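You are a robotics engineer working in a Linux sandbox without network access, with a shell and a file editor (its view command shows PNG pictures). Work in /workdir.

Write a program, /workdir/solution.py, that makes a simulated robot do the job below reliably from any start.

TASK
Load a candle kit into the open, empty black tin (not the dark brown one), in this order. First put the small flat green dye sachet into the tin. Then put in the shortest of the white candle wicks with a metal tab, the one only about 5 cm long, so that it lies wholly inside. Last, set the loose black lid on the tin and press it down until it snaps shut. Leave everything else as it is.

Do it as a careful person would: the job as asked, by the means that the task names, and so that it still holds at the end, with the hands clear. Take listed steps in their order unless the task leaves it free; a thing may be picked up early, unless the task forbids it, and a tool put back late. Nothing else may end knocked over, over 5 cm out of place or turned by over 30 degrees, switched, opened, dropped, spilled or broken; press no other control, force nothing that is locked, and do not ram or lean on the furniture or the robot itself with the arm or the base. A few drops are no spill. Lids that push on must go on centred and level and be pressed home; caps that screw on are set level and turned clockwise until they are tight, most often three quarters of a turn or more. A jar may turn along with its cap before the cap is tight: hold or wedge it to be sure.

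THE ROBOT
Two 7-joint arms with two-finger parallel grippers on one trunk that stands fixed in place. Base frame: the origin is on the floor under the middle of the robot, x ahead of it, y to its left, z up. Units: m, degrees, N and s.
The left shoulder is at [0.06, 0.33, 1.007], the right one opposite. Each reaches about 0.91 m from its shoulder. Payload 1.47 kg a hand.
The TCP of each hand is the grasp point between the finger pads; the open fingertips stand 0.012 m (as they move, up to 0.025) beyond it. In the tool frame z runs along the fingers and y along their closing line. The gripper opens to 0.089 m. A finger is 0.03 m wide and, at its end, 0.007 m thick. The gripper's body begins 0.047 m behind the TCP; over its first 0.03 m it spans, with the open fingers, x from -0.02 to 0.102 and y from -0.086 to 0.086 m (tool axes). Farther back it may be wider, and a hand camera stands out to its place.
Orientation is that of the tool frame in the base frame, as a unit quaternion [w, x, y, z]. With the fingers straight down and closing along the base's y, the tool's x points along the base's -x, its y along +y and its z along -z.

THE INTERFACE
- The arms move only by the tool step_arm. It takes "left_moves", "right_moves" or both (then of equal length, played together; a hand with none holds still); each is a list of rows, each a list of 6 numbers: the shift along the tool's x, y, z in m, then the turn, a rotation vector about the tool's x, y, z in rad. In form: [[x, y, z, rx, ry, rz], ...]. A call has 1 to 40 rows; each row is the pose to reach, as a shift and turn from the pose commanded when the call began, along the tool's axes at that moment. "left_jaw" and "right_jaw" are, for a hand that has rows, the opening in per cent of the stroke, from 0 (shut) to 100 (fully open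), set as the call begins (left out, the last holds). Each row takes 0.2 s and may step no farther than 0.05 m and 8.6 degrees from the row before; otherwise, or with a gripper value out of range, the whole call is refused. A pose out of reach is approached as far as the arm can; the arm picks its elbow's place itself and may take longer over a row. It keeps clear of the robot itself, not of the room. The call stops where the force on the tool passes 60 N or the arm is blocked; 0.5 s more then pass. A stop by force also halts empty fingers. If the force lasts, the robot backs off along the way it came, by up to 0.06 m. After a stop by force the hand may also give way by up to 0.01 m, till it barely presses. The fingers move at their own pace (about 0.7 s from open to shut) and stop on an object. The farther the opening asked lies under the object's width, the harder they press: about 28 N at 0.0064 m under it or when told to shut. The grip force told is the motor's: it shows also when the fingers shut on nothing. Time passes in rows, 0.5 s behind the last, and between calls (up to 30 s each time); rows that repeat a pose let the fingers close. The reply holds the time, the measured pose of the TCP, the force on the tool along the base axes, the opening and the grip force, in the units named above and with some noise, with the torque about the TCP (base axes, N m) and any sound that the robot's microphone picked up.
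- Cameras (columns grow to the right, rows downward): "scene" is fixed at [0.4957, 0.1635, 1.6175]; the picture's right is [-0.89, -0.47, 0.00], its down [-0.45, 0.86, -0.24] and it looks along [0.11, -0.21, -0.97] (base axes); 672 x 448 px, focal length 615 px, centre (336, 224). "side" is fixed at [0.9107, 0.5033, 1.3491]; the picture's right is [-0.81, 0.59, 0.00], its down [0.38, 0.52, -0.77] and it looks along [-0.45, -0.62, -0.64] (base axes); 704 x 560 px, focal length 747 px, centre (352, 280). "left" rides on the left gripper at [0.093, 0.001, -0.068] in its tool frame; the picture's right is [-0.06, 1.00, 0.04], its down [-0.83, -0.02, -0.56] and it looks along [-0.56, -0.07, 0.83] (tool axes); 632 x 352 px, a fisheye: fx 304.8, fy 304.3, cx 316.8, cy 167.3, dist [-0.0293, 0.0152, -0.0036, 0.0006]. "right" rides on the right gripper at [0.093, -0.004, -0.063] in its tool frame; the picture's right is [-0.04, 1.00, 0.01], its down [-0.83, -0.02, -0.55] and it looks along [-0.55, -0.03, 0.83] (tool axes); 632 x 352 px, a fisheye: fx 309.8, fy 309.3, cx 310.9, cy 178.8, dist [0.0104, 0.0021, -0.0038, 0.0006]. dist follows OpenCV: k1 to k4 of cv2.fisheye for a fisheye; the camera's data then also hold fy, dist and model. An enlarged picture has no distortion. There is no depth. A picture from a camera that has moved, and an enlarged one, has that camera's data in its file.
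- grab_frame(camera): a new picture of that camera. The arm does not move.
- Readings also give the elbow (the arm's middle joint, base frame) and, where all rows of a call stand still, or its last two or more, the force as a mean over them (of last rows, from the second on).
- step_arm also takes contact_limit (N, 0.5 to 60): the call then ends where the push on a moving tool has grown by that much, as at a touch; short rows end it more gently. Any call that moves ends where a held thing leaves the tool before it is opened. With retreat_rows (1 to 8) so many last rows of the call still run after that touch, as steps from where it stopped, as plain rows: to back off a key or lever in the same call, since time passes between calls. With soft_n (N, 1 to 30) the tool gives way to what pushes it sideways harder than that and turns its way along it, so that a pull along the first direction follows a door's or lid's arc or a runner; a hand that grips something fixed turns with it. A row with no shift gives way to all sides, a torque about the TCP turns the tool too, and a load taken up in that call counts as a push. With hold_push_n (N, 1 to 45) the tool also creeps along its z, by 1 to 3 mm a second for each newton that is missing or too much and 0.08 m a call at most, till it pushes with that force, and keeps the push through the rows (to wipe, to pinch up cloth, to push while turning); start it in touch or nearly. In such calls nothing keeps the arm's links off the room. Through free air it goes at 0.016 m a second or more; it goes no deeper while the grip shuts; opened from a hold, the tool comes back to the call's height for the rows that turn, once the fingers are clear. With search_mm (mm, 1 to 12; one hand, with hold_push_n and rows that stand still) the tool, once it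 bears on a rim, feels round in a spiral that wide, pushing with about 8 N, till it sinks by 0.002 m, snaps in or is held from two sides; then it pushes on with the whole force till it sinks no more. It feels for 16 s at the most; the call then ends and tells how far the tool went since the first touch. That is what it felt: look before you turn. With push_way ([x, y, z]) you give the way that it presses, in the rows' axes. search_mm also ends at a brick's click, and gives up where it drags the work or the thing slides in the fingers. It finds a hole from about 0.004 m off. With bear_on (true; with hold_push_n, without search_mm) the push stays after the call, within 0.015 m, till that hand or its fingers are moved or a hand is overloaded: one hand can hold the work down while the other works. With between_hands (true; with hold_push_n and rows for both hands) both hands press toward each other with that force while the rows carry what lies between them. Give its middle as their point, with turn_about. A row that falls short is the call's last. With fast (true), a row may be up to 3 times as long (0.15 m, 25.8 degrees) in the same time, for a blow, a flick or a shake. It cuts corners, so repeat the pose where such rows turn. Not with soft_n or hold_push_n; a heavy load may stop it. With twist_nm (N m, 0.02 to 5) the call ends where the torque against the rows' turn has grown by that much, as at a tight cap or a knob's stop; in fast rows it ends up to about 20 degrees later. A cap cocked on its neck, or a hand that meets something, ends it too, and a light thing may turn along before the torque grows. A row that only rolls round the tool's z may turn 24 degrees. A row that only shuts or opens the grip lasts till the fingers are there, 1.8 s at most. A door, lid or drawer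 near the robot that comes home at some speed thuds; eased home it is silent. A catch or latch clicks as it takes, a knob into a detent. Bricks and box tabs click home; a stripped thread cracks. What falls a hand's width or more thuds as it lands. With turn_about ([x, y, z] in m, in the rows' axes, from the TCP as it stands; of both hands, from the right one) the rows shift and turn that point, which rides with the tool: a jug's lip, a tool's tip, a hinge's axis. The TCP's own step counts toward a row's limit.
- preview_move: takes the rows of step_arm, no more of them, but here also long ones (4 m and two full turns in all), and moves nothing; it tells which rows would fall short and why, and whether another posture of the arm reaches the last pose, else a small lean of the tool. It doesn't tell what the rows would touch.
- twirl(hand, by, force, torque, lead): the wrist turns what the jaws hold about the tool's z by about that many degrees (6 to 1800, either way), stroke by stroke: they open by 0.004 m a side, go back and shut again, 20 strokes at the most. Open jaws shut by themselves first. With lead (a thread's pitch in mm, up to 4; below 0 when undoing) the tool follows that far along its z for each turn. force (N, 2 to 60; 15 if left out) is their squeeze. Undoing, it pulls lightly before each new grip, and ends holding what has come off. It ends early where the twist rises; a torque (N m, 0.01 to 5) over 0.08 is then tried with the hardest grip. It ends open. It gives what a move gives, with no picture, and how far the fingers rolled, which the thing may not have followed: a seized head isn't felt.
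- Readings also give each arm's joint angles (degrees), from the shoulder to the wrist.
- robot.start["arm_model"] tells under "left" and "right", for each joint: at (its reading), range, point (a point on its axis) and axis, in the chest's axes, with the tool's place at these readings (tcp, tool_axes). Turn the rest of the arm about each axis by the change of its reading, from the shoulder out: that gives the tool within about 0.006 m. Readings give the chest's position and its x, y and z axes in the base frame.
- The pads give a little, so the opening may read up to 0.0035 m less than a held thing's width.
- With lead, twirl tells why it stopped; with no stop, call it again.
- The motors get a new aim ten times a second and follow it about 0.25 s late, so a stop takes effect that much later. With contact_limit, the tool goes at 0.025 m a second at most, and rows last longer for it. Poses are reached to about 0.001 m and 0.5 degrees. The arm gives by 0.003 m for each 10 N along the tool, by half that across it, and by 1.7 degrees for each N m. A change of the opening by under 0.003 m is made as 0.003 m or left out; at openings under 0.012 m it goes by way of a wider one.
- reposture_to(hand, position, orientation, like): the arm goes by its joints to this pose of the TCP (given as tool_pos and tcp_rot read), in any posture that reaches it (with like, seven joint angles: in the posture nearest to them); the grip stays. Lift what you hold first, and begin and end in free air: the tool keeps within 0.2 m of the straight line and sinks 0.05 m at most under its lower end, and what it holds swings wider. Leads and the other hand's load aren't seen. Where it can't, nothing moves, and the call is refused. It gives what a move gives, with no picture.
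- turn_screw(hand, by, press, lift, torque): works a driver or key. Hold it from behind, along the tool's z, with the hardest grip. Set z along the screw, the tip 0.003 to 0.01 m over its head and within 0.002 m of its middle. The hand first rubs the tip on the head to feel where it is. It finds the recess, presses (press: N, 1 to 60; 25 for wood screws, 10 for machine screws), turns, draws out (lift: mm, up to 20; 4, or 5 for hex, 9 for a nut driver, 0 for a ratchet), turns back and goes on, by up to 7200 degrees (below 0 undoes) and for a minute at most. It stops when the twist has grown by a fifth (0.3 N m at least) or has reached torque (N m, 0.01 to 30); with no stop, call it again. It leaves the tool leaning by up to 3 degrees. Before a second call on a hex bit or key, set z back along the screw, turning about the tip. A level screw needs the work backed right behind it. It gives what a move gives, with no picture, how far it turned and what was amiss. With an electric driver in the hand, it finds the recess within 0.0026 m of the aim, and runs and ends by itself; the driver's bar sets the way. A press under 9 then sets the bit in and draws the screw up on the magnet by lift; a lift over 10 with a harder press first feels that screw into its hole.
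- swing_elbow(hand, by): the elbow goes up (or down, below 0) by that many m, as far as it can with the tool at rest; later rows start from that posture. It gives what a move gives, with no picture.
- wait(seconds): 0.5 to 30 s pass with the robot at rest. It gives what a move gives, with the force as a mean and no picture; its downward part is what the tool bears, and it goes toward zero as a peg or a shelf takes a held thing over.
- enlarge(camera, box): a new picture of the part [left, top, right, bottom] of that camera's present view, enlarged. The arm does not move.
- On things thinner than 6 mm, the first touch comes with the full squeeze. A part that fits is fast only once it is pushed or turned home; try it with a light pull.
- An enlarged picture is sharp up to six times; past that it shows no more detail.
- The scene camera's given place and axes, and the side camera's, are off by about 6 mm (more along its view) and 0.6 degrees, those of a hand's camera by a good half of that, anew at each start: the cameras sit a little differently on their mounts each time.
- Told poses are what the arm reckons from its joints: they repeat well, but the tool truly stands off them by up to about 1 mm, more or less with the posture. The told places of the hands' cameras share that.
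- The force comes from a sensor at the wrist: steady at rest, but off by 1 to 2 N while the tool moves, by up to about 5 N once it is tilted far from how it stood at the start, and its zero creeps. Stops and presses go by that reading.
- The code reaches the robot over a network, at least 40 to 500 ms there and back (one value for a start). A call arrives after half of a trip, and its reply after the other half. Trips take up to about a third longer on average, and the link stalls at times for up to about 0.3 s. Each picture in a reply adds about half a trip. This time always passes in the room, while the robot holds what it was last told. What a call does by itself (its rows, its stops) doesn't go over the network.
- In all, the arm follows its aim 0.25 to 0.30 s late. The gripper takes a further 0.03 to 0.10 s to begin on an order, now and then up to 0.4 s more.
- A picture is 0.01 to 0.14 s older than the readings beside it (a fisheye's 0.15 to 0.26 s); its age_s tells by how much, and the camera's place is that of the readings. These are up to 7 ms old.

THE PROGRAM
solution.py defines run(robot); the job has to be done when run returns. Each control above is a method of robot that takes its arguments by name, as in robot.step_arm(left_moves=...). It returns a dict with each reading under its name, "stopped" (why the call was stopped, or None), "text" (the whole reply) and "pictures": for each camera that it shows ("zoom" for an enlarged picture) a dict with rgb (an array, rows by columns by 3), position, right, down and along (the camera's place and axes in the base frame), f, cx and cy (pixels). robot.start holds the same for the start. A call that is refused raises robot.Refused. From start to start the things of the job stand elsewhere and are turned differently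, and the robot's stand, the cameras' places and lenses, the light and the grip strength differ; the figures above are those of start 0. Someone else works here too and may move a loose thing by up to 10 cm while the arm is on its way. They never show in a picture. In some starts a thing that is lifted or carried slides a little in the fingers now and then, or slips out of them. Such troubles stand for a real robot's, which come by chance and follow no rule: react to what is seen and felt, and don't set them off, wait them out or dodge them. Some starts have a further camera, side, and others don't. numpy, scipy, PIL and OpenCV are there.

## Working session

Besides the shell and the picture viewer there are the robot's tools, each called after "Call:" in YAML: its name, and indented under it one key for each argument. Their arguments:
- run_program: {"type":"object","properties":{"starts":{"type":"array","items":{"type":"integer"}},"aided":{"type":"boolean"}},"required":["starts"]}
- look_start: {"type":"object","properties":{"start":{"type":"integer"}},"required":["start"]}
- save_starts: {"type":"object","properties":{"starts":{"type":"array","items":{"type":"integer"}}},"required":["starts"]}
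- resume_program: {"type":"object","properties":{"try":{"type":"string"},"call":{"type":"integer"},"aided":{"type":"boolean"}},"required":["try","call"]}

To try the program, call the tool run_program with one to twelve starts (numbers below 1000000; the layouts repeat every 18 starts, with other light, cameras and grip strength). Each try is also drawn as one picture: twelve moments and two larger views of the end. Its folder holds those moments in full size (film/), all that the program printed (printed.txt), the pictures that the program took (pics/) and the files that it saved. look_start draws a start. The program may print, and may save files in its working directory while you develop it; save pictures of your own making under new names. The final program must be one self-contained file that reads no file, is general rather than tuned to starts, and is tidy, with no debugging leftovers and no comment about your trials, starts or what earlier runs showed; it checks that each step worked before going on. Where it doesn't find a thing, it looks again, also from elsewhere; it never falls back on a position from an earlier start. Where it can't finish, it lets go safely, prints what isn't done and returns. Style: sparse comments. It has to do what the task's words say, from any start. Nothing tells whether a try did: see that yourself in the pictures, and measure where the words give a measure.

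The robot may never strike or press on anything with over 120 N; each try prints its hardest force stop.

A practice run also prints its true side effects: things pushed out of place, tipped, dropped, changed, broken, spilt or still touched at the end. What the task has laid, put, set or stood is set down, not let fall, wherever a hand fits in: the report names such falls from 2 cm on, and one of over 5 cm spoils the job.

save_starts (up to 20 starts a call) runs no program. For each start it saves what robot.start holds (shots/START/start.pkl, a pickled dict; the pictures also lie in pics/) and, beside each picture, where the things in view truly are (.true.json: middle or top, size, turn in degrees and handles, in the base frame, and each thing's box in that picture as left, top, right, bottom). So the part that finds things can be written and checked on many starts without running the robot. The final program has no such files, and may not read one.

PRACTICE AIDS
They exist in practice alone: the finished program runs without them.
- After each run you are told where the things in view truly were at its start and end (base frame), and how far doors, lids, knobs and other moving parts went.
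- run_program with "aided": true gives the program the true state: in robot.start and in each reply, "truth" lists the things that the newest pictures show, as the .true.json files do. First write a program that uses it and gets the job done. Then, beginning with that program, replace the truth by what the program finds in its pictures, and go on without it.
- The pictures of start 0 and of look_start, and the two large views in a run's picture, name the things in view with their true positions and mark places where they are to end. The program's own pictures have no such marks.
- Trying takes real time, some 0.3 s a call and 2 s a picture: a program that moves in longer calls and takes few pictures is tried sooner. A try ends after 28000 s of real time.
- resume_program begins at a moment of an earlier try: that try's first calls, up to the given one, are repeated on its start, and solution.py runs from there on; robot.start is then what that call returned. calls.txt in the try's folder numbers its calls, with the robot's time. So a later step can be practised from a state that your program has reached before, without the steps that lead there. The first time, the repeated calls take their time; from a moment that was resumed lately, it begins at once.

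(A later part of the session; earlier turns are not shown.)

```bash
cd /workdir && sed -n 900,1200p dev/main.py
```

```text
        if arm.read("grip_force") < 2:
            arm.set_jaws(grasp.closing - 0.004)
        return arm.read("tool_pos")[2] < height + 0.0028 + 0.0005 * attempt

    def clasp(self, grasp, attempt):
        arm = self.arm
        arm.move(grasp.pose + 0.001 * UP, step=0.003, settle=3)
        lid = fit_round(arm.view_of(grasp.thing.pos, 0.055), grasp.thing, 0.002, 0, 0.001)
        if lid.score < 0.4 - 0.05 * attempt or apart(lid.pos, grasp.thing.pos) > 0.005:
            return False
        grasp.thing, grasp.point = lid, arm.in_tool(lid.pos)
        arm.set_jaws(grasp.closing)
        return True

    def let_go(self, opening):
        self.arm.set_jaws(opening)
        self.held = None

    def put_back(self):
        if self.held and self.gripping():
            pose = self.held.pose
            self.travel(pose + 0.055 * UP)
            self.arm.ease(pose + 0.001 * UP)
            self.let_go(self.held.opening)
            self.withdraw()
        self.held = None

    def carry_over_tin(self, pose):
        """Brings the load over the tin, and sees that both are still there."""
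        arm, tin = self.arm, self.known["tin"]
        if not (self.travel(pose) and self.gripping()):
            return False
        view = arm.view_of(tin.top, 0.06)
        seen = fit_round(view, tin, 0.005, 0.001, 0.0003)
        if seen.score < 0.3 or apart(seen.pos, tin.pos) > 0.005:
            return False
        if self.held.thing.kind == "sachet":
            between = arm.where(grid([-0.024, -0.003], [0, 0.003], 0.0005, fingertip(0)[2]))
            _, green, blue = view.sample(between).transpose(2, 0, 1)
            return np.mean(green - blue > 4 + 0.3 * green) > 0.3
        return True

    def place_sachet(self):
        arm, tin, grasp = self.arm, self.known["tin"], self.held
        pose = arm.upright(fingertip(grasp.thing.size, -0.012), tin.top, round(grasp.pose.tilt))
        if not self.carry_over_tin(pose + 0.025 * UP):
            return False
        arm.ease(pose - 0.001 * UP, 0.003)
        self.let_go(grasp.opening - 0.007)
        arm.move(pose + 0.015 * UP, step=0.005)
        return True

    def place_wick(self):
        """The wick nearly spans the tin, so it goes in aslant: the low end first, then the high one."""
        arm, tin = self.arm, self.known["tin"]
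        pose = arm.upright(fingertip(0.005), tin.top, round(14 + 0.7 * self.held.pose.tilt))
        along, depth = toward(pose.yaw), tin.top[2] - self.table - 0.007
        if not self.carry_over_tin(pose + 0.02 * UP):
            return False
        for shift in (0, -0.004, 0.004, -0.008, 0.008):
            way = [pose + ((shift + ahead) * along + height * UP) for ahead, height in
                   ((0.005, 0.017), (0.005, 0.002), (-0.002, -0.001), (-0.002, -0.013), (0.001, -depth))]
            all(arm.ease(step) for step in way)
            if not self.gripping() or arm.pose.pos[2] < pose.pos[2] - 0.012:
                arm.move(arm.pose + 0.002 * UP)
                self.let_go(0.013)
                arm.move(arm.pose + 0.035 * UP, step=0.005)
                return True
            arm.move(arm.pose + (way[0].pos - arm.pose.pos) * UP, step=0.005)
        return False

    def tuck_in(self, tin, line):
        """Pushes a wick that leans on the wall down flat."""
        arm, off = self.arm, (line.mean(0) - tin.pos) * LEVEL
        pose = arm.upright(fingertip(0), tin.pos + off * min(1, 0.006 / np.linalg.norm(off)))
        self.travel(pose + 0.07 * UP, 0)
        arm.ease(pose + 0.012 * UP, force=4)
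        arm.move(pose + 0.07 * UP, step=0.008)

    def is_inside(self, kind, placed):
        for look in range(3):
            tin = self.locate("tin")
            dye, line = contents(self.view, tin)
            if kind == "sachet":
                return dye > 0.015 ** 2
            shown = extent(line) / self.known["wick"].size
            if shown < 0.4 or shown > 0.82 or look == 2:
                return shown > (0.4 if placed else 0.75)
            self.tuck_in(tin, line)

    def load(self, kind):
        for attempt in range(ATTEMPTS):
            thing = self.locate(kind)
            if self.seen_by["tin"] is not self.arm:
                self.locate("tin")
                thing = self.locate(kind)
            if self.pick(thing, attempt):
                placed = self.place_sachet() if kind == "sachet" else self.place_wick()
                self.put_back()
                if self.is_inside(kind, placed):
                    return
        raise Stuck(f"the {kind} would not go into the tin")

    def line_up_lid(self):
        """Holds the lid beside the tin, over bare table, and measures both. Gives the pose that puts it on the rim."""
        arm, tin, grasp = self.arm, self.known["tin"], self.held
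        spacing = tin.size + 0.012

        def cost(pose):
            strain = self.strain(arm, pose) + self.strain(arm, pose + spacing * toward(pose.yaw))
            under = ring(pose.at(grasp.point), grasp.thing.radius + 0.01)
            return strain + 4 * self.covered(under) + self.crowding([pose], grasp.opening, "lid") / 15

        beside = min((Pose.putting(grasp.point, tin.top + 0.008 * UP - spacing * toward(yaw), yaw, grasp.pose.tilt)
                      for yaw in arm.facing(tin.pos) + np.arange(-90, 91, 15)), key=cost)
        if not (self.travel(beside) and self.gripping()):
            return None
        tin = fit_round(arm.view_of(tin.top, 0.052), tin, 0.005, 0, 0.001)
        lid = replace(grasp.thing, pos=arm.where(grasp.point))
        lid = fit_round(arm.view_of(lid.pos, 0.055), lid, 0.003, 0.0005, 0, 0.02)
        if tin.score < 0.4:
            return None
        self.remember(tin)
        if lid.score > 0.4:
            grasp.point = arm.in_tool(lid.pos)
        return Pose.putting(grasp.point, tin.top, beside.yaw, beside.tilt)

    def seat_lid(self, level, slant):
        """Hooks the lid's lowered edge over the rim and slides it on till the tin follows, centred; then levels it."""
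        arm, point, rim = self.arm, self.held.point, self.known["tin"].top

        def pose(ahead, height, slant):
            return Pose.putting(point, rim + ahead * toward(level.yaw) + height * UP, level.yaw, level.tilt + slant)

        def height():
            return arm.where(point)[2] - rim[2]

        if not (arm.move(pose(-0.007, 0.015, slant), step=0.012) and self.gripping()):
            return False
        arm.ease(pose(-0.007, -0.005, slant), 0.001, 1.5)
        for ahead in (0.002, 0.006, 0.01):
            if height() > 0.005 or not self.gripping():
                return False
            clear, slant = height() + 0.001, arm.pose.tilt - level.tilt
            arm.move(arm.pose + 0.001 * UP)
            arm.ease(pose(ahead, clear, slant), 0.001, 4)
            if arm.ease(pose(ahead + 0.003, -0.006, 0), 0.001, 4):
                arm.ease(pose(ahead + 0.0025, -0.016, 0), 0.001, 6)
            if height() < -0.005:
                return height() > -0.013
        return False

    def place_lid(self):
        arm, grasp, home = self.arm, self.held, self.known["tin"].pos
        for slant in (12, 16):
            level = self.line_up_lid()
            if level is None:
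                return
            if self.seat_lid(level, slant):
                arm.move(arm.pose + 0.001 * UP)
                arm.ease(arm.pose + (home - arm.where(grasp.point)) * LEVEL)
                self.known["tin"].pos[:2] = arm.where(grasp.point)[:2]
                self.let_go(grasp.opening)
            arm.move(arm.pose + 0.02 * UP, step=0.005)
            if not self.held:
                return

    def check_lid(self):
        """Tells whether the lid lies centred on the tin. If it rests there askew, it is taken off."""
        for _ in range(3):
            tin, lid = self.known["tin"], self.known["lid"]
            view = self.look_down(tin.top)
            disc = self.measure(view, replace(lid, pos=tin.top - 0.006 * UP))
            single = disc and disc.size < 1.09 * tin.size
            if single:
                tin.pos[:2] = disc.pos[:2]
            askew = None if single and disc.score > 0.9 else fit_askew(view, tin, lid)
            if askew:
                self.take_off(askew, tin)
            elif not single:
                self.locate("tin")
            elif contents(view, replace(disc, size=0.9 * disc.size))[0] < 0.012 ** 2:
                self.remember(disc)
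                return True
            else:
                break
        return False

    def take_off(self, lid, tin):
        """Takes a slanting lid by the ends of its level diameter and lays it on open ground."""
        point, away = fingertip(lid.size) - [0, 0, 0.003], unit((lid.pos - tin.pos) * LEVEL)

        def cost(arm, pose):
            skew = abs(pose.rot[:, 1] @ away)
            return self.strain(arm, pose) + self.strain(arm, pose.back(0.08)) + 15 * skew + 2 * (arm is not self.arm)

        arm, pose = min(((arm, Pose.putting(point, lid.pos + 0.005 * away, arm.facing(lid.pos) + turn, tilt))
                         for arm in self.arms for tilt in (0, 15, 30) for turn in range(-90, 91, 3)),
                        key=lambda way: cost(*way))
        self.use(arm)
        if self.travel(pose.back(0.08), STROKE) and arm.ease(pose, 0.004):
            place = self.known["lid"].pos = min(ring(tin.pos, 0.105), key=lambda place: self.cramped(lid, place))
            self.held = Grasp(lid, pose + (place - lid.pos), point, lid.size + 0.014, lid.size - 0.009, 0)
            arm.set_jaws(self.held.closing)
        arm.move(arm.pose + 0.045 * UP, step=0.005)
        self.put_back()

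    def press(self, place):
        """Pushes down ever harder, till the lid snaps, while keeping the fingers from creeping sideways."""
        self.use(min(self.arms, key=lambda arm: max(apart(place, arm.shoulder), 0.68) - 0.02 * (arm is self.arm)))
        arm = self.arm
        pose = arm.upright(fingertip(0), place)
        if pose.tilt:
            pose = arm.upright(fingertip(0, -0.0155), place, pose.tilt)
        self.travel(pose.back(0.06), 0)
        arm.ease(pose + 0.012 * UP, 0.005, 5)
        if not arm.ease(pose - 0.012 * UP, 0.001):
            touch = arm.pose
            for _ in range(10):
                creep = (arm.read("tool_pos") - touch.pos - 0.00015 * arm.read("force")) * LEVEL
                if not arm.move(arm.pose - 0.0025 * UP - creep, step=0.001, settle=2) or self.snapped():
                    arm.move(touch + 0.003 * UP, step=0.0015)
                    break
            else:
                arm.shove(unit(arm.pose.pos - arm.read("tool_pos")))
        self.withdraw()

    def snapped(self):
        return any("snap" in arm.sounds for arm in self.arms)

    def cover(self):
        for attempt in range(ATTEMPTS):
            if self.pick(self.locate("lid"), attempt):
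                self.place_lid()
                self.put_back()
                if self.snapped() or self.check_lid():
                    return
        raise Stuck("the lid would not sit on the tin")

    def shut(self):
        for offset in (np.zeros(3), *ring(0, 0.018, 4)):
            if not self.snapped():
                self.press(self.known["lid"].top + offset)
                if not (self.snapped() or self.check_lid()):
                    self.cover()
        if not self.snapped():
            raise Stuck("the lid did not snap")

    def clear_hands(self):
        self.put_back()
        self.arm.park()


def run(robot):
    job = Job(robot)
    steps = [("look over the table", job.take_stock),
             ("find the tin", lambda: job.locate("tin")),
             ("put the dye sachet into the tin", lambda: job.load("sachet")),
             ("put the short wick into the tin", lambda: job.load("wick")),
             ("set the lid on the tin", job.cover),
             ("press the lid shut", job.shut),
             ("clear the hands", job.clear_hands)]
    for done, (_, step) in enumerate(steps):
        try:
            step()
        except (Stuck, robot.Refused, ValueError) as trouble:
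            print(f"Stopped: {trouble}. Not done: {'; '.join(name for name, _ in steps[done:-1] or steps[-1:])}.")
            with contextlib.suppress(robot.Refused):
                job.clear_hands()
            return
    print("The sachet and the wick are in the tin, and its lid has snapped shut.")
```

```bash
cd /workdir && for s in 107 113; do echo "== $s"; cat runs/041_start$s/printed.txt; grep -vE '^ *[0-9]* *\. |=fit|inspect|confirm|locate|set_table' runs/041_start$s/trace.txt | cut -c1-150 | head -120; done
```

```text
== 107
The sachet and the wick are in the tin, and its lid has snapped shut.
calls 163 picks 4 lineups 1 presses 1 tucks 0 drags 0
  3 survey  [[ 0.7855 -0.1705  0.6608]
 [ 0.7165 -0.0625  0.6608]
 [ 0.6387 -0.1569  0.6608]
 27  survey  [[ 0.63   -0.1604  0.6928]
 [ 0.6963 -0.0717  0.6928]]
 53 pick  <sachet [ 0.6287 -0.1623  0.6928] d32.0 s0.08 y25> 0
 53  reach_for  <G <[ 0.6289 -0.1628  0.7215] y-65 t25> o41 c0.0>
 56  =reach_for  -> True
 56  pinch  <G <[ 0.6289 -0.1628  0.7217] y-65 t25> o41 c0.0> 0
 58  =pinch  -> True
 59 =pick  -> True
 59 place_sachet 
 59  carry_over_tin  <[ 0.6966 -0.0728  0.7795] y-32 t25>
 60  =carry_over_tin  -> False
 60 =place_sachet  -> False
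 60 put_back 
 65 is_inside  sachet False
 68 =is_inside  -> False
 70 pick  <sachet [ 0.6283 -0.1609  0.693 ] d31.9 s0.08 y26> 1
 70  reach_for  <G <[ 0.6285 -0.1614  0.7217] y-64 t25> o41 c0.0>
 73  =reach_for  -> True
 73  pinch  <G <[ 0.6285 -0.1614  0.7219] y-64 t25> o41 c0.0> 1
 75  =pinch  -> True
 76 =pick  -> True
 76 place_sachet 
 76  carry_over_tin  <[ 0.6965 -0.0728  0.7796] y-32 t25>
 79  =carry_over_tin  -> True
 82 =place_sachet  -> True
 82 put_back 
 82 is_inside  sachet True
 85 =is_inside  -> True
 92 pick  <wick [0.6263 0.0512 0.6932] d45.1 s7.74 y63> 0
 92  reach_for  <G <[0.6263 0.0512 0.7176] y63 t0> o24 c0.5>
 95  =reach_for  -> True
 95  pinch  <G <[0.6263 0.0512 0.7176] y63 t0> o24 c0.5> 0
 97  =pinch  -> True
 98 =pick  -> True
 98 place_wick 
 98  carry_over_tin  <[ 0.6912 -0.0696  0.7711] y-32 t14>
101  =carry_over_tin  -> True
109 =place_wick  -> True
109 put_back 
109 is_inside  wick True
112 =is_inside  -> True
118 pick  <lid [ 0.7703 -0.1747  0.6933] d63.6 s1.00 y0> 0
118  reach_for  <G <[ 0.7706 -0.1747  0.7182] y0 t28> o78 c0.0>
121  =reach_for  -> True
121  clasp  <G <[ 0.7706 -0.1747  0.7178] y0 t28> o78 c0.0> 0
124  =clasp  -> True
125 =pick  -> True
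125 place_lid 
125  line_up_lid 
129  =line_up_lid  -> <[ 0.6965 -0.0725  0.7524] y7 t28>
129  seat_lid  <[ 0.6965 -0.0725  0.7524] y7 t28> 12
138  =seat_lid  -> True
142 put_back 
142 check_lid 
145 =check_lid  -> True
145 press  [ 0.696  -0.0728  0.7322]
160 put_back 
== 113
The sachet and the wick are in the tin, and its lid has snapped shut.
calls 185 picks 4 lineups 3 presses 1 tucks 0 drags 0
  3 survey  [[ 0.7765 -0.1575  0.6873]
 [ 0.586  -0.0405  0.6873]
 [ 0.6247  0.0662  0.6873]
 29 pick  <sachet [0.622  0.0632 0.6773] d30.9 s0.05 y117> 0
 29  reach_for  <G <[0.6224 0.0635 0.7061] y27 t25> o40 c0.0>
 32  =reach_for  -> True
 32  pinch  <G <[0.6224 0.0635 0.7054] y27 t25> o40 c0.0> 0
 34  =pinch  -> True
 35 =pick  -> True
 35 place_sachet 
 35  carry_over_tin  <[ 0.5836 -0.0415  0.7623] y29 t25>
 38  =carry_over_tin  -> True
 41 =place_sachet  -> True
 41 put_back 
 41 is_inside  sachet True
 44 =is_inside  -> True
 46  survey  [[ 0.644   0.1095  0.6766]
 [ 0.583  -0.0419  0.6766]
 [ 0.622   0.0632  0.6766]
 72 pick  <wick [0.6435 0.1086 0.6766] d44.9 s9.91 y83> 0
 72  reach_for  <G <[0.6435 0.1086 0.701 ] y-97 t0> o24 c0.4>
 75  =reach_for  -> True
 75  pinch  <G <[0.6435 0.1086 0.7011] y-97 t0> o24 c0.4> 0
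 77  =pinch  -> True
 78 =pick  -> True
 78 place_wick 
 78  carry_over_tin  <[ 0.5781 -0.0378  0.7541] y-35 t14>
 81  =carry_over_tin  -> True
 89 =place_wick  -> True
 89 put_back 
 89 is_inside  wick True
 92 =is_inside  -> True
 98 pick  <lid [ 0.7748 -0.1637  0.6767] d62.1 s1.00 y0> 0
 98  reach_for  <G <[ 0.7749 -0.1637  0.702 ] y-12 t28> o76 c0.0>
101  =reach_for  -> True
101  clasp  <G <[ 0.7749 -0.1637  0.7016] y-12 t28> o76 c0.0> 0
104  =clasp  -> True
105 =pick  -> True
105 place_lid 
105  line_up_lid 
110  =line_up_lid  -> <[ 0.582  -0.0417  0.7364] y104 t28>
110  seat_lid  <[ 0.582  -0.0417  0.7364] y104 t28> 12
121  =seat_lid  -> False
122  line_up_lid 
125  =line_up_lid  -> <[ 0.5778 -0.0327  0.736 ] y104 t28>
125  seat_lid  <[ 0.5778 -0.0327  0.736 ] y104 t28> 16
136  =seat_lid  -> False
137 put_back 
144 check_lid 
147 =check_lid  -> False
149 pick  <lid [ 0.7747 -0.1634  0.6763] d62.4 s1.00 y0> 1
149  reach_for  <G <[ 0.7748 -0.1634  0.7015] y0 t28> o76 c0.0>
152  =reach_for  -> True
152  clasp  <G <[ 0.7748 -0.1634  0.7017] y0 t28> o76 c0.0> 1
155  =clasp  -> True
156 =pick  -> True
156 place_lid 
156  line_up_lid 
161  =line_up_lid  -> <[ 0.5747 -0.0208  0.736 ] y106 t28>
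161  seat_lid  <[ 0.5747 -0.0208  0.736 ] y106 t28> 12
167  =seat_lid  -> True
171 put_back 
171 check_lid 
174 =check_lid  -> True
174 press  [ 0.5749 -0.0217  0.7149]
182 put_back 
```

```bash
cd /workdir && awk '$1>=108 && $1<=172' runs/041_start113/trace.txt | cut -c1-190
```

```text
108   . r <[ 0.6002 -0.1113  0.7445] y104 t28> e[-0.1 -0.9  0.6] F[-0.3  0.1 -0.1] w61.2/27.3  
109   =fit  <tin [ 0.5824 -0.0409  0.6763] d60.7 s0.94 y0> 0.005 0 0.001 -> <tin [ 0.5823 -0.0418  0.6763] d60.5 s1.00 y0>
110   =fit  <lid [ 0.5999 -0.1124  0.7186] d62.5 s0.96 y0> 0.003 0.0005 0 0.02 -> <lid [ 0.6004 -0.1123  0.7186] d62.5 s0.93 y0>
110  =line_up_lid  -> <[ 0.582  -0.0417  0.7364] y104 t28>
110  seat_lid  <[ 0.582  -0.0417  0.7364] y104 t28> 12
111   . r <[ 0.5851 -0.0539  0.7508] y104 t40> e[-0.4 -0.   1.1] F[-0.1 -0.1 -0.1] w61.2/27.3  
112   . r <[ 0.5851 -0.0539  0.7308] y104 t40> e[-0.2 -0.1  2.8] F[ 0.1 -0.4  0.2] w61.2/27.9  STOP d): the force on the tool changed by as mu
113   . r <[ 0.5849 -0.054   0.7346] y104 t40> e[0.1 0.1 0. ] F[-0.1 -0.2 -0.3] w61.2/28.0  
114   . r <[ 0.5829 -0.0452  0.7346] y104 t40> e[-0.2  0.2 -0.2] F[ 0.  -0.4 -0.3] w61.2/28.2  
115   . r <[ 0.5808 -0.0369  0.7304] y104 t28> e[ 1.  -4.3  3.8] F[-0.1  0.   2.8] w61.2/27.0  STOP ): the force on the tool changed by as muc
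116   . r <[ 0.5818 -0.0412  0.7352] y104 t34> e[ 0.3 -0.4 -0.7] F[-0.4  0.1  3.2] w61.2/27.6  
117   . r <[ 0.5812 -0.0384  0.7352] y104 t34> e[ 0.8 -1.5 -0.8] F[-0.3 -0.6  2.6] w61.2/27.9  
118   . r <[ 0.5799 -0.033   0.7304] y104 t28> e[ 1.6 -4.1  4.6] F[-0.3 -0.3  2.9] w61.2/27.1  STOP ): the force on the tool changed by as muc
119   . r <[ 0.5815 -0.0371  0.736 ] y104 t31> e[-0.1 -1.4 -0.7] F[-0.1  0.1  3. ] w61.2/27.7  
120   . r <[ 0.5799 -0.0332  0.736 ] y104 t31> e[ 0.3 -2.1 -0.9] F[-0.3 -0.8  3.1] w61.2/27.2  
121   . r <[ 0.5789 -0.0291  0.7304] y104 t28> e[ 1.1 -4.2  4.8] F[0.3 0.  2.9] w61.2/27.6  STOP ): the force on the tool changed by as muc
121  =seat_lid  -> False
122  . r <[ 0.58   -0.0333  0.7552] y104 t29> e[-0.7 -0.8 -0.5] F[-0.3 -0.1 -0.1] w61.2/27.4  
122  line_up_lid 
123   . r <[ 0.5994 -0.1121  0.7444] y104 t28> e[-0.2 -1.2 -0.6] F[-0.2 -0.1 -0.4] w61.2/27.1  
124   =fit  <tin [ 0.5823 -0.0418  0.6763] d60.5 s1.00 y0> 0.005 0 0.001 -> <tin [ 0.578  -0.033   0.6763] d60.6 s0.98 y0>
125   =fit  <lid [ 0.5995 -0.1136  0.7173] d62.5 s0.96 y0> 0.003 0.0005 0 0.02 -> <lid [ 0.5994 -0.1138  0.7178] d62.5 s0.93 y0>
125  =line_up_lid  -> <[ 0.5778 -0.0327  0.736 ] y104 t28>
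125  seat_lid  <[ 0.5778 -0.0327  0.736 ] y104 t28> 16
126   . r <[ 0.5812 -0.0465  0.7501] y104 t44> e[-0.  -0.8 -0.4] F[-0.1 -0.3 -0.4] w61.2/27.5  
127   . r <[ 0.5812 -0.0465  0.7301] y104 t44> e[ 0.3 -1.1  2.7] F[-0.2 -0.5  0.4] w61.2/27.5  STOP d): the force on the tool changed by as mu
128   . r <[ 0.5815 -0.0476  0.7338] y104 t43> e[-0.5 -0.5  0.2] F[ 0.1 -0.3 -0.3] w61.2/27.2  
129   . r <[ 0.579  -0.0375  0.7338] y104 t43> e[-1.4  0.2 -0.2] F[-0.1 -0.5 -0.6] w61.2/27.3  
130   . r <[ 0.5766 -0.0278  0.73  ] y104 t28> e[ 1.1 -4.4  3.8] F[ 0.4 -0.3  2. ] w61.2/27.0  STOP ): the force on the tool changed by as muc
131   . r <[ 0.5777 -0.0322  0.7348] y104 t35> e[-0.1  0.  -1. ] F[ 0.1 -0.1  2.1] w61.2/27.6  
132   . r <[ 0.5772 -0.03    0.7348] y104 t35> e[ 0.4 -1.  -0.9] F[ 0.  -1.   2.7] w61.2/27.9  
133   . r <[ 0.5757 -0.0239  0.73  ] y104 t28> e[ 1.3 -5.3  4.7] F[ 0.  -0.2  2.7] w61.2/27.4  STOP ): the force on the tool changed by as muc
134   . r <[ 0.577  -0.0292  0.7357] y104 t32> e[ 0.3 -0.2 -0.9] F[-0.5  0.   3.8] w61.2/27.4  
135   . r <[ 0.5759 -0.0247  0.7357] y104 t32> e[ 0.4 -0.9 -0.8] F[-0.5 -1.3  3.9] w61.2/27.7  
136   . r <[ 0.5747 -0.0201  0.73  ] y104 t28> e[ 0.9 -3.3  5.3] F[-0.2 -0.8  1.5] w61.2/27.3  STOP ): the force on the tool changed by as muc
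136  =seat_lid  -> False
137  . r <[ 0.5756 -0.0234  0.7553] y104 t30> e[ 0.2  0.1 -0.1] F[-0.1 -0.3 -0.3] w61.2/26.9  
137 put_back 
138  . r <[ 0.5756 -0.0234  0.7766] y104 t30> e[-0.3 -0.5 -0.1] F[-0.2 -0.1 -0.3] w61.2/27.5  
139  . r <[ 0.7749 -0.1637  0.7766] y-12 t28> e[ 0.8  1.  -0.6] F[-0.3  0.2 -0.2] w61.2/27.9  
140  . r <[ 0.7749 -0.1637  0.7566] y-12 t28> e[ 0.1 -0.3 -0.3] F[-0.5  0.3 -0.1] w61.2/27.2  
141  . r <[ 0.7749 -0.1637  0.7026] y-12 t28> e[0.9 0.4 1.9] F[-0.6  0.1  0.5] w61.2/27.7  STOP d): the force on the tool changed by as mu
142  . r <[ 0.7758 -0.1633  0.7045] y-12 t28> e[0. 0. 0.] F[-0.5  0.1 -0.1] w76.5/0.0  
143  . r <[ 0.7758 -0.1633  0.7105] y-12 t28> e[-0.6 -0.3 -0.1] F[-0.6  0.1 -0.1] w76.5/0.1  
144  . r <[ 0.7404 -0.1557  0.7785] y-12 t28> e[-0.2 -0.3  0.2] F[-0.5  0.1 -0.1] w76.5/0.1  
144 check_lid 
145  . r <[ 0.7404 -0.1557  0.8102] y-12 t28> e[-0.7 -0.3  0.3] F[-0.3  0.1 -0.3] w88.7/0.1  
146  . r <[ 0.5418 -0.0608  0.8102] y30 t28> e[-0.4 -0.4 -0.2] F[-0.3 -0.2 -0.1] w88.7/0.0  
147  =fit  <lid [ 0.576  -0.022   0.7039] d56.0 s0.88 y0> -> <lid [ 0.5752 -0.0224  0.7039] d59.2 s0.99 y0>
147 =check_lid  -> False
147 locate  lid
147  inspect  <lid [ 0.7748 -0.1637  0.6763] d62.1 s1.00 y0>
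148   . r <[ 0.7321 -0.1798  0.8102] y13 t28> e[-0.4 -0.3 -0.1] F[-0.4 -0.1 -0.2] w88.7/0.1  
149   =fit  <lid [ 0.775  -0.1635  0.6763] d59.0 s0.99 y0> -> <lid [ 0.7747 -0.1634  0.6763] d62.4 s1.00 y0>
149  =inspect  -> <lid [ 0.7747 -0.1634  0.6763] d62.4 s1.00 y0>
149 =locate  -> <lid [ 0.7747 -0.1634  0.6763] d62.4 s1.00 y0>
149 pick  <lid [ 0.7747 -0.1634  0.6763] d62.4 s1.00 y0> 1
149  reach_for  <G <[ 0.7748 -0.1634  0.7015] y0 t28> o76 c0.0>
150   . r <[ 0.7279 -0.1634  0.7898] y0 t28> e[-0.8  0.   0. ] F[-0.2  0.1  0. ] w76.2/0.1  
151   . r <[ 0.7748 -0.1634  0.7105] y0 t28> e[ 0.1 -0.5  0.6] F[-0.3  0.1  0.6] w76.2/0.1  
152   . r <[ 0.7748 -0.1634  0.6875] y0 t28> e[-0.2 -0.3 11.1] F[-0.3 -0.6  0. ] w76.2/0.4  STOP d): the force on the tool changed by as mu
152   set_table  0.6765196170023272
152  =reach_for  -> True
152  clasp  <G <[ 0.7748 -0.1634  0.7017] y0 t28> o76 c0.0> 1
153   . r <[ 0.7748 -0.1634  0.7027] y0 t28> e[-0.4 -0.3 -0. ] F[-0.5 -0.1 -0.4] w76.2/0.0  
154   =fit  <lid [ 0.7747 -0.1634  0.6765] d62.4 s1.00 y0> 0.002 0 0.001 -> <lid [ 0.7746 -0.1637  0.6765] d62.5 s0.95 y0>
155   . r <[ 0.7748 -0.1634  0.7027] y0 t28> e[-0.4 -0.3 -0. ] F[-0.3 -0.1 -0.1] w62.6/24.0  
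155  =clasp  -> True
156  . r <[ 0.7748 -0.1634  0.7097] y0 t28> e[-0.2 -0.2 -0.1] F[-0.5 -0.2 -0.2] w62.6/23.9  
156 =pick  -> True
156 place_lid 
156  line_up_lid 
157   . r <[ 0.7748 -0.1634  0.7894] y0 t28> e[-0.9 -0.4 -0.2] F[-0.5  0.3 -0.4] w62.6/24.1  
158   . r <[ 0.5952 -0.0925  0.7894] y106 t28> e[ 0.5 -0.3  0.1] F[-0.1 -0.6 -0.6] w62.6/23.7  
159   . r <[ 0.5952 -0.0925  0.7444] y106 t28> e[0.  0.1 0.1] F[ 0.  -0.2 -0.3] w62.6/24.0  
160   =fit  <tin [ 0.5752 -0.0224  0.6765] d60.6 s0.98 y0> 0.005 0 0.001 -> <tin [ 0.5752 -0.0221  0.6765] d60.5 s0.97 y0>
161   =fit  <lid [ 0.595  -0.0922  0.7183] d62.5 s0.95 y0> 0.003 0.0005 0 0.02 -> <lid [ 0.5956 -0.0936  0.7185] d62.5 s0.89 y0>
161  =line_up_lid  -> <[ 0.5747 -0.0208  0.736 ] y106 t28>
161  seat_lid  <[ 0.5747 -0.0208  0.736 ] y106 t28> 12
162   . r <[ 0.5781 -0.0328  0.7508] y106 t40> e[0.6 0.7 0.8] F[-0.1 -0.3 -0.5] w62.6/23.9  
163   . r <[ 0.5781 -0.0328  0.7308] y106 t40> e[ 0.2 -0.3  3.4] F[-0.2 -0.5 -0.2] w62.6/23.6  STOP d): the force on the tool changed by as mu
164   . r <[ 0.5783 -0.0331  0.7352] y106 t40> e[-0.5  0.4 -0.4] F[-0.2 -0.6 -0.5] w62.6/23.8  
165   . r <[ 0.5757 -0.0241  0.7352] y106 t40> e[-0.2  0.5 -0.1] F[-0.3 -0.5 -0.6] w62.6/23.5  
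166   . r <[ 0.5734 -0.016   0.73  ] y106 t28> e[0.5 0.5 0.6] F[-0.3 -0.4 -0.2] w62.6/24.2  
167   . r <[ 0.5735 -0.0165  0.72  ] y106 t28> e[0.6 0.8 7.9] F[0.3 0.  1.4] w62.6/23.3  STOP ): the force on the tool changed by as muc
167  =seat_lid  -> True
168  . r <[ 0.5741 -0.0157  0.7289] y106 t28> e[-0.9 -0.7 -0.8] F[-0.2 -0.5  0.7] w62.6/23.5  
169  . r <[ 0.5758 -0.0204  0.7289] y106 t28> e[-1.2  0.1 -1. ] F[-0.3  0.1 -0.1] w62.6/23.5  
170  . r <[ 0.5758 -0.0204  0.7289] y106 t28> e[-1.1  0.2 -1. ] F[-0.3  0.  -0.5] w76.5/0.0  
171  . r <[ 0.5758 -0.0204  0.7489] y106 t28> e[-0.5 -0.6 -0.3] F[-0.1 -0.4 -0.3] w76.5/0.1  
171 put_back 
171 check_lid 
172  . r <[ 0.5758 -0.0204  0.8105] y106 t28> e[-0.9 -0.8 -0.8] F[-0.1 -0.9 -0.3] w88.7/0.0  
```

```bash
cd /workdir && grep -n 'seat_lid' runs/038_start95/trace.txt; awk '/ seat_lid/{f=1} f{print} /=seat_lid/{f=0}' runs/038_start95/trace.txt | cut -c1-190; echo; for s in 104 107 110; do echo == $s; awk '/ seat_lid/{f=1} f{print} /=seat_lid/{f=0}' runs/041_start$s/trace.txt | cut -c1-190; done
```

```text
177:122  seat_lid  <[ 0.5815 -0.0421  0.7359] y104 t28> 12
189:133  =seat_lid  -> False
196:137  seat_lid  <[ 0.5793 -0.0343  0.7357] y104 t28> 16
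203:143  =seat_lid  -> True
122  seat_lid  <[ 0.5815 -0.0421  0.7359] y104 t28> 12
123   . r <[ 0.5845 -0.0541  0.7501] y104 t40> e[0.3 0.2 1.2] F[ 0.4 -0.4 -0.5] w61.2/27.8  
124   . r <[ 0.5845 -0.0541  0.7301] y104 t40> e[0.6 0.5 2.9] F[ 0.3 -0.2 -0.3] w61.2/27.5  STOP d): the force on the tool changed by as mu
125   . r <[ 0.5851 -0.0536  0.734 ] y104 t40> e[ 0.  -0.1  0.4] F[ 0.3 -0.3 -0.5] w61.2/27.9  
126   . r <[ 0.5823 -0.0455  0.734 ] y104 t40> e[-0.5 -0.6  0.4] F[ 0.3 -0.4 -0.6] w61.2/27.7  
127   . r <[ 0.5803 -0.0372  0.7299] y104 t28> e[ 0.6 -4.3  3.5] F[ 0.5 -0.2 -0.1] w61.2/27.5  STOP ): the force on the tool changed by as muc
128   . r <[ 0.5809 -0.0415  0.7344] y104 t33> e[-0.1  0.3 -0.8] F[ 0.1 -0.3 -0.3] w61.2/28.1  
129   . r <[ 0.5806 -0.0386  0.7344] y104 t33> e[-0.5  0.2 -0.9] F[ 0.2 -0.5 -0.5] w61.2/27.2  
130   . r <[ 0.5793 -0.0333  0.7299] y104 t28> e[ 1.1 -3.5  3.9] F[ 0.2 -0.4  2.5] w61.2/28.4  STOP ): the force on the tool changed by as muc
131   . r <[ 0.5804 -0.0368  0.7348] y104 t31> e[ 0.5 -0.5 -0.7] F[ 0.5 -0.4  0.9] w61.2/27.3  
132   . r <[ 0.5794 -0.0337  0.7348] y104 t31> e[ 0.1 -1.3 -1.3] F[ 0.5 -0.5  2.3] w61.2/27.0  
133   . r <[ 0.5784 -0.0295  0.7299] y104 t28> e[ 1.1 -3.2  2.8] F[ 0.6 -0.2 -0.5] w61.2/27.4  STOP ): the force on the tool changed by as muc
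133  =seat_lid  -> False
137  seat_lid  <[ 0.5793 -0.0343  0.7357] y104 t28> 16
138   . r <[ 0.5827 -0.0479  0.7493] y104 t44> e[ 0.2 -1.5  0.5] F[ 0.3 -0.4 -0.5] w61.2/27.7  
139   . r <[ 0.5827 -0.0479  0.7293] y104 t44> e[-0.6 -1.5  2.6] F[ 0.4 -0.5 -0.1] w61.2/27.5  STOP d): the force on the tool changed by as mu
140   . r <[ 0.5821 -0.0494  0.7329] y104 t43> e[-0.1  0.3 -0.1] F[ 0.3 -0.4 -0.5] w61.2/27.2  
141   . r <[ 0.5804 -0.039   0.7329] y104 t43> e[0.6 0.7 0.1] F[ 0.1 -0.6 -0.5] w61.2/28.4  
142   . r <[ 0.578  -0.0294  0.7297] y104 t28> e[0.4 0.1 0.2] F[ 0.2 -0.4 -0.4] w61.2/27.6  
143   . r <[ 0.5782 -0.0299  0.7197] y104 t28> e[0.7 0.6 7.9] F[ 0.2 -0.5  1. ] w61.2/27.4  STOP ): the force on the tool changed by as muc
143  =seat_lid  -> True

== 104
 95  seat_lid  <[ 0.5601 -0.1045  0.8593] y24 t28> 12
 96   . r <[ 0.5491 -0.1095  0.8739] y24 t40> e[-0.3  0.5 -0.6] F[ 1.3  1.6 -0.3] w72.8/19.7  
 97   . r <[ 0.5491 -0.1095  0.8539] y24 t40> e[-0.4 -0.1  2.7] F[1.3 1.6 0. ] w72.8/19.9  STOP d): the force on the tool changed by as mu
 98   . r <[ 0.5487 -0.1096  0.8576] y24 t40> e[-0.1  0.4  0. ] F[ 1.4  1.7 -0.3] w72.8/19.8  
 99   . r <[ 0.5572 -0.1058  0.8576] y24 t40> e[-0.4  0.6  0.6] F[ 0.9  1.8 -0.3] w72.8/19.4  
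100   . r <[ 0.5647 -0.1024  0.8533] y24 t28> e[-0.4  0.6 -0.1] F[ 1.   1.2 -0.3] w72.8/20.3  
101   . r <[ 0.5642 -0.1026  0.8433] y24 t28> e[0.8 0.6 4.3] F[0.8 1.2 0.5] w72.8/19.5  STOP d): the force on the tool changed by as mu
101  =seat_lid  -> True
== 107
129  seat_lid  <[ 0.6965 -0.0725  0.7524] y7 t28> 12
130   . r <[ 0.6843 -0.074   0.7668] y7 t40> e[-0.1 -0.2 -0.3] F[-0.1  0.1 -0.6] w62.7/27.7  
131   . r <[ 0.6843 -0.074   0.7468] y7 t40> e[-0.2 -0.2  2.3] F[0.  0.5 0. ] w62.7/27.3  STOP d): the force on the tool changed by as mu
132   . r <[ 0.6841 -0.0742  0.7501] y7 t40> e[-0.2 -0.1  0.5] F[ 0.3  0.4 -0.5] w62.7/26.3  
133   . r <[ 0.6931 -0.0729  0.7501] y7 t40> e[-0.8  0.6  0.5] F[-0.3  0.4  0. ] w62.7/26.9  
134   . r <[ 0.7014 -0.0719  0.7464] y7 t28> e[0.8 0.  4.3] F[-0.1  0.4  0.3] w62.7/27.2  STOP d): the force on the tool changed by as mu
135   . r <[ 0.7022 -0.0719  0.7517] y7 t28> e[-0.1 -0.2 -0.6] F[ 0.   0.3 -0.4] w62.7/27.7  
136   . r <[ 0.7023 -0.0718  0.7517] y7 t28> e[0.1 0.2 0. ] F[ 0.   0.3 -0.5] w62.7/27.0  
137   . r <[ 0.7054 -0.0714  0.7464] y7 t28> e[ 0.   0.8 -0.3] F[-0.4  0.4 -0.7] w62.7/27.4  
138   . r <[ 0.7049 -0.0715  0.7364] y7 t28> e[1.4 1.3 9.6] F[-0.5  0.4  0.7] w62.7/27.8  STOP ): the force on the tool changed by as muc
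138  =seat_lid  -> True
== 110
113  seat_lid  <[ 0.6647 -0.1293  0.8284] y63 t28> 12
114   . r <[ 0.6593 -0.1401  0.843 ] y63 t40> e[ 0.1 -0.3 -0.2] F[-0.2 -0.3 -0.5] w70.6/23.3  
115   . r <[ 0.6593 -0.1401  0.823 ] y63 t40> e[0.2 0.5 3.1] F[-0.2 -0.1  0. ] w70.6/24.1  STOP d): the force on the tool changed by as mu
116   . r <[ 0.6595 -0.1396  0.8271] y63 t40> e[-0.2 -0.2  0.2] F[ 0.1 -0.2 -0.2] w70.6/23.2  
117   . r <[ 0.6633 -0.1321  0.8271] y63 t40> e[ 0.8 -0.3  0. ] F[-0.3 -0.5 -0.3] w70.6/23.3  
118   . r <[ 0.667  -0.1248  0.8224] y63 t28> e[-1.4 -2.2  4.1] F[-0.9 -0.1  2.2] w70.6/24.2  STOP ): the force on the tool changed by as muc
119   . r <[ 0.6656 -0.127   0.8275] y63 t32> e[-0.1 -1.2 -1. ] F[-0.3  0.3  2.7] w70.6/23.8  
120   . r <[ 0.6667 -0.1254  0.8275] y63 t32> e[-0.2 -0.8 -1. ] F[-1.  -0.4  3.1] w70.6/24.2  
121   . r <[ 0.6688 -0.1212  0.8224] y63 t28> e[-0.7 -1.5 -1.7] F[ 0.1 -0.2 -0.4] w70.6/23.8  
122   . r <[ 0.6686 -0.1217  0.8124] y63 t28> e[ 0.  -0.7  6.7] F[-0.2 -0.4  0.7] w70.6/23.4  STOP ): the force on the tool changed by as muc
122  =seat_lid  -> True
```

```bash
cd /workdir && for d in runs/0[2-4]*; do if [ -f $d/printed.txt ]; then l=$(grep -h '^calls' $d/printed.txt); if [ -n "$l" ]; then echo "$(basename $d) $l"; fi; fi; done | awk '{printf "%s p%s l%s pr%s t%s d%s | ", $1,$5,$7,$9,$11,$13} NR%4==0{print ""}'
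```

```text
020_start54 p0 l0 pr0 t0 d | 021_start54 p1 l14 pr0 t0 d | 022_start54 p1 l14 pr0 t0 d | 023_start54 p12 l12 pr0 t0 d | 
024_start60 p4 l1 pr1 t0 d1 | 025_start62 p3 l1 pr1 t0 d0 | 025_start63 p3 l1 pr0 t0 d0 | 025_start64 p3 l1 pr1 t0 d0 | 
025_start65 p3 l1 pr1 t0 d0 | 025_start66 p4 l1 pr4 t0 d0 | 025_start67 p0 l0 pr0 t0 d0 | 025_start68 p3 l1 pr1 t0 d0 | 
025_start69 p3 l1 pr1 t0 d0 | 025_start70 p3 l1 pr1 t0 d0 | 025_start71 p3 l1 pr1 t0 d0 | 026_start66 p0 l0 pr0 t0 d0 | 
027_start72 p5 l1 pr1 t0 d0 | 027_start73 p3 l1 pr1 t0 d0 | 027_start74 p4 l1 pr1 t0 d0 | 027_start75 p3 l1 pr0 t0 d0 | 
027_start76 p3 l1 pr1 t0 d0 | 027_start77 p3 l1 pr1 t0 d0 | 027_start78 p3 l1 pr1 t0 d0 | 027_start79 p4 l1 pr1 t0 d0 | 
027_start84 p3 l1 pr1 t0 d0 | 027_start85 p9 l0 pr0 t0 d8 | 028_start74 p0 l0 pr0 t0 d0 | 029_start72 p0 l0 pr0 t0 d0 | 
030_start74 p9 l0 pr0 t0 d0 | 031_start103 p3 l1 pr1 t0 d0 | 031_start121 p3 l1 pr1 t0 d0 | 031_start80 p3 l1 pr1 t0 d0 | 
031_start81 p3 l1 pr1 t0 d0 | 031_start82 p3 l1 pr1 t0 d0 | 031_start83 p3 l1 pr1 t0 d0 | 031_start86 p3 l1 pr1 t0 d0 | 
031_start87 p3 l1 pr1 t0 d0 | 031_start88 p4 l2 pr1 t0 d0 | 031_start89 p3 l1 pr1 t0 d0 | 031_start90 p3 l1 pr0 t0 d0 | 
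032_start66 p1 l0 pr0 t0 d0 | 033_start66 p1 l0 pr0 t0 d0 | 034_start66 p4 l1 pr0 t0 d1 | 035_start66 p3 l0 pr0 t0 d0 | 
036_start66 p1 l0 pr0 t0 d0 | 037_start66 p6 l1 pr1 t0 d0 | 038_start100 p3 l1 pr1 t0 d0 | 038_start101 p3 l1 pr1 t0 d0 | 
038_start102 p3 l1 pr1 t0 d0 | 038_start91 p3 l1 pr1 t0 d0 | 038_start92 p3 l1 pr0 t0 d0 | 038_start93 p3 l1 pr1 t0 d0 | 
038_start94 p0 l0 pr0 t0 d0 | 038_start95 p3 l2 pr1 t0 d0 | 038_start96 p3 l1 pr1 t0 d0 | 038_start97 p3 l1 pr1 t0 d0 | 
038_start98 p3 l1 pr1 t0 d0 | 038_start99 p3 l1 pr1 t0 d0 | 039_start91 p1 l0 pr0 t0 d0 | 040_start91 p1 l0 pr0 t0 d0 | 
041_start104 p3 l1 pr1 t0 d0 | 041_start105 p4 l1 pr1 t0 d0 | 041_start106 p4 l1 pr1 t0 d0 | 041_start107 p4 l1 pr1 t0 d0 | 
041_start108 p3 l1 pr1 t0 d0 | 041_start109 p3 l1 pr1 t0 d0 | 041_start110 p3 l1 pr1 t0 d0 | 041_start111 p3 l1 pr1 t0 d0 | 
041_start112 p3 l1 pr1 t0 d0 | 041_start113 p4 l3 pr1 t0 d0 | 041_start114 p3 l1 pr1 t0 d0 | 041_start115 p3 l1 pr1 t0 d0 | 
```

```bash
cd /workdir && for s in 105 107; do echo == $s; awk '/ pinch /{if(!n++)f=1} f{print} / is_inside/{f=0}' runs/041_start$s/trace.txt | cut -c1-220; done; echo == 106;  awk '/ pinch /{if(!n++)f=1} f{print} /=pick/{f=0}' runs/041_start106/trace.txt | cut -c1-220
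```

```text
== 105
 32  pinch  <G <[0.6715 0.0162 0.8012] y11 t25> o40 c1.0> 0
 33   . r <[0.6715 0.0162 0.7986] y11 t25> e[0.4 0.1 2.1] F[-0.1 -0.2  3.4] w40.0/0.4  
 34   . r <[0.6715 0.0162 0.7986] y11 t25> e[ 1.2 -1.3  2.9] F[ 0.2 -2.6  5.7] w11.2/2.0  
 34  =pinch  -> True
 35  . r <[0.6715 0.0162 0.8092] y11 t25> e[-0.2  0.5 -0.4] F[-0.1 -0.2  0.5] w11.2/2.6  
 35 =pick  -> True
 35 place_sachet 
 35  carry_over_tin  <[ 0.6348 -0.1651  0.8626] y16 t25>
 36   . r <[0.6715 0.0162 0.8626] y11 t25> e[ -0.4  -0.2 -11.6] F[-0.3  0.2  0.6] w13.6/0.0  STOP ): the held thing left the tool; the comma
 36  =carry_over_tin  -> False
 36 =place_sachet  -> False
 36 put_back 
 37  . r <[0.6715 0.0162 0.8562] y11 t25> e[-0.2 -0.2  0.2] F[-0.2 -0.1  0.1] w13.6/0.1  
 38  . r <[0.6715 0.0162 0.8022] y11 t25> e[-0.1  0.4  1.6] F[-0.2  0.   2.3] w13.2/0.0  
 39  . r <[0.6715 0.0162 0.8022] y11 t25> e[0.1 0.5 0.7] F[-0.1 -0.1  1.2] w40.4/0.0  
 40  . r <[0.6715 0.0162 0.8082] y11 t25> e[0.1 0.4 0.2] F[-0.4  0.   0.5] w40.4/0.0  
 41  . r <[0.64   0.0099 0.8771] y11 t25> e[ 0.2  0.1 -0.3] F[-0.1 -0.1  0.3] w40.4/0.1  
 41 is_inside  sachet False
== 107
 56  pinch  <G <[ 0.6289 -0.1628  0.7217] y-65 t25> o41 c0.0> 0
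 57   . l <[ 0.6289 -0.1628  0.7191] y-65 t25> e[ 1. -0.  2.] F[-0.1 -0.1  3. ] w40.3/0.0  
 58   . l <[ 0.6289 -0.1628  0.7191] y-65 t25> e[-0.1 -1.4  3. ] F[-0.9 -0.6  4.5] w10.9/11.0  
 58  =pinch  -> True
 59  . l <[ 0.6289 -0.1628  0.7297] y-65 t25> e[ 0.9 -0.1  0.4] F[ 0.1 -0.3  0.1] w10.9/10.5  
 59 =pick  -> True
 59 place_sachet 
 59  carry_over_tin  <[ 0.6966 -0.0728  0.7795] y-32 t25>
 60   . l <[ 0.6289 -0.1628  0.7795] y-65 t25> e[  1.3   0.1 -28.6] F[ 0.4 -0.1  0.3] w10.9/10.1  STOP : the held thing left the tool; the comman
 60  =carry_over_tin  -> False
 60 =place_sachet  -> False
 60 put_back 
 61  . l <[ 0.6289 -0.1628  0.7767] y-65 t25> e[ 0.3  0.4 -0.3] F[ 0.5 -0.1  0.5] w10.9/10.0  
 62  . l <[ 0.6289 -0.1628  0.7227] y-65 t25> e[ 0.3  0.5 -0.7] F[ 0.2 -0.3  0.8] w10.9/10.5  STOP ): the force on the tool changed by as muc
 63  . l <[ 0.6292 -0.1623  0.722 ] y-65 t25> e[0. 0. 0.] F[ 0.4 -0.1  0.3] w40.3/0.1  
 64  . l <[ 0.6292 -0.1623  0.728 ] y-65 t25> e[-0.3 -0.1  0.5] F[ 0.4 -0.2  0.5] w40.3/0.1  
 65  . l <[ 0.6153 -0.133   0.7977] y-65 t25> e[-0.9 -0.1  0. ] F[0.4 0.2 0.3] w40.3/0.1  
 65 is_inside  sachet False
== 106
 57  pinch  <G <[0.6117 0.1938 0.8234] y-8 t25> o45 c0.0> 0
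 58   . l <[0.6117 0.1938 0.8208] y-8 t25> e[0.1 0.1 2. ] F[0.4 0.7 2.8] w45.1/0.1  
 59   . l <[0.6117 0.1938 0.8208] y-8 t25> e[ 0.8 -2.1  6.2] F[-1.8  0.   8.9] w14.9/1.0  
 60   . l <[0.6117 0.1938 0.8208] y-8 t25> e[ 1.1 -3.3  7.2] F[-1.1 -1.7  9.7] w8.9/3.7  
 60  =pinch  -> False
 61  . l <[0.6117 0.1938 0.8208] y-8 t25> e[ 1.  -3.1  6.5] F[ 0.2  0.1 -0.2] w45.6/0.1  
 62  . l <[0.6117 0.1938 0.8268] y-8 t25> e[ 0.3 -0.3  0.7] F[ 0.1  0.1 -0.1] w45.6/0.0  
 63  . l <[0.5783 0.1988 0.8993] y-8 t25> e[-0.7 -0.2 -0. ] F[ 0.1  0.4 -0.3] w45.6/0.1  
 63 =pick  -> False
```

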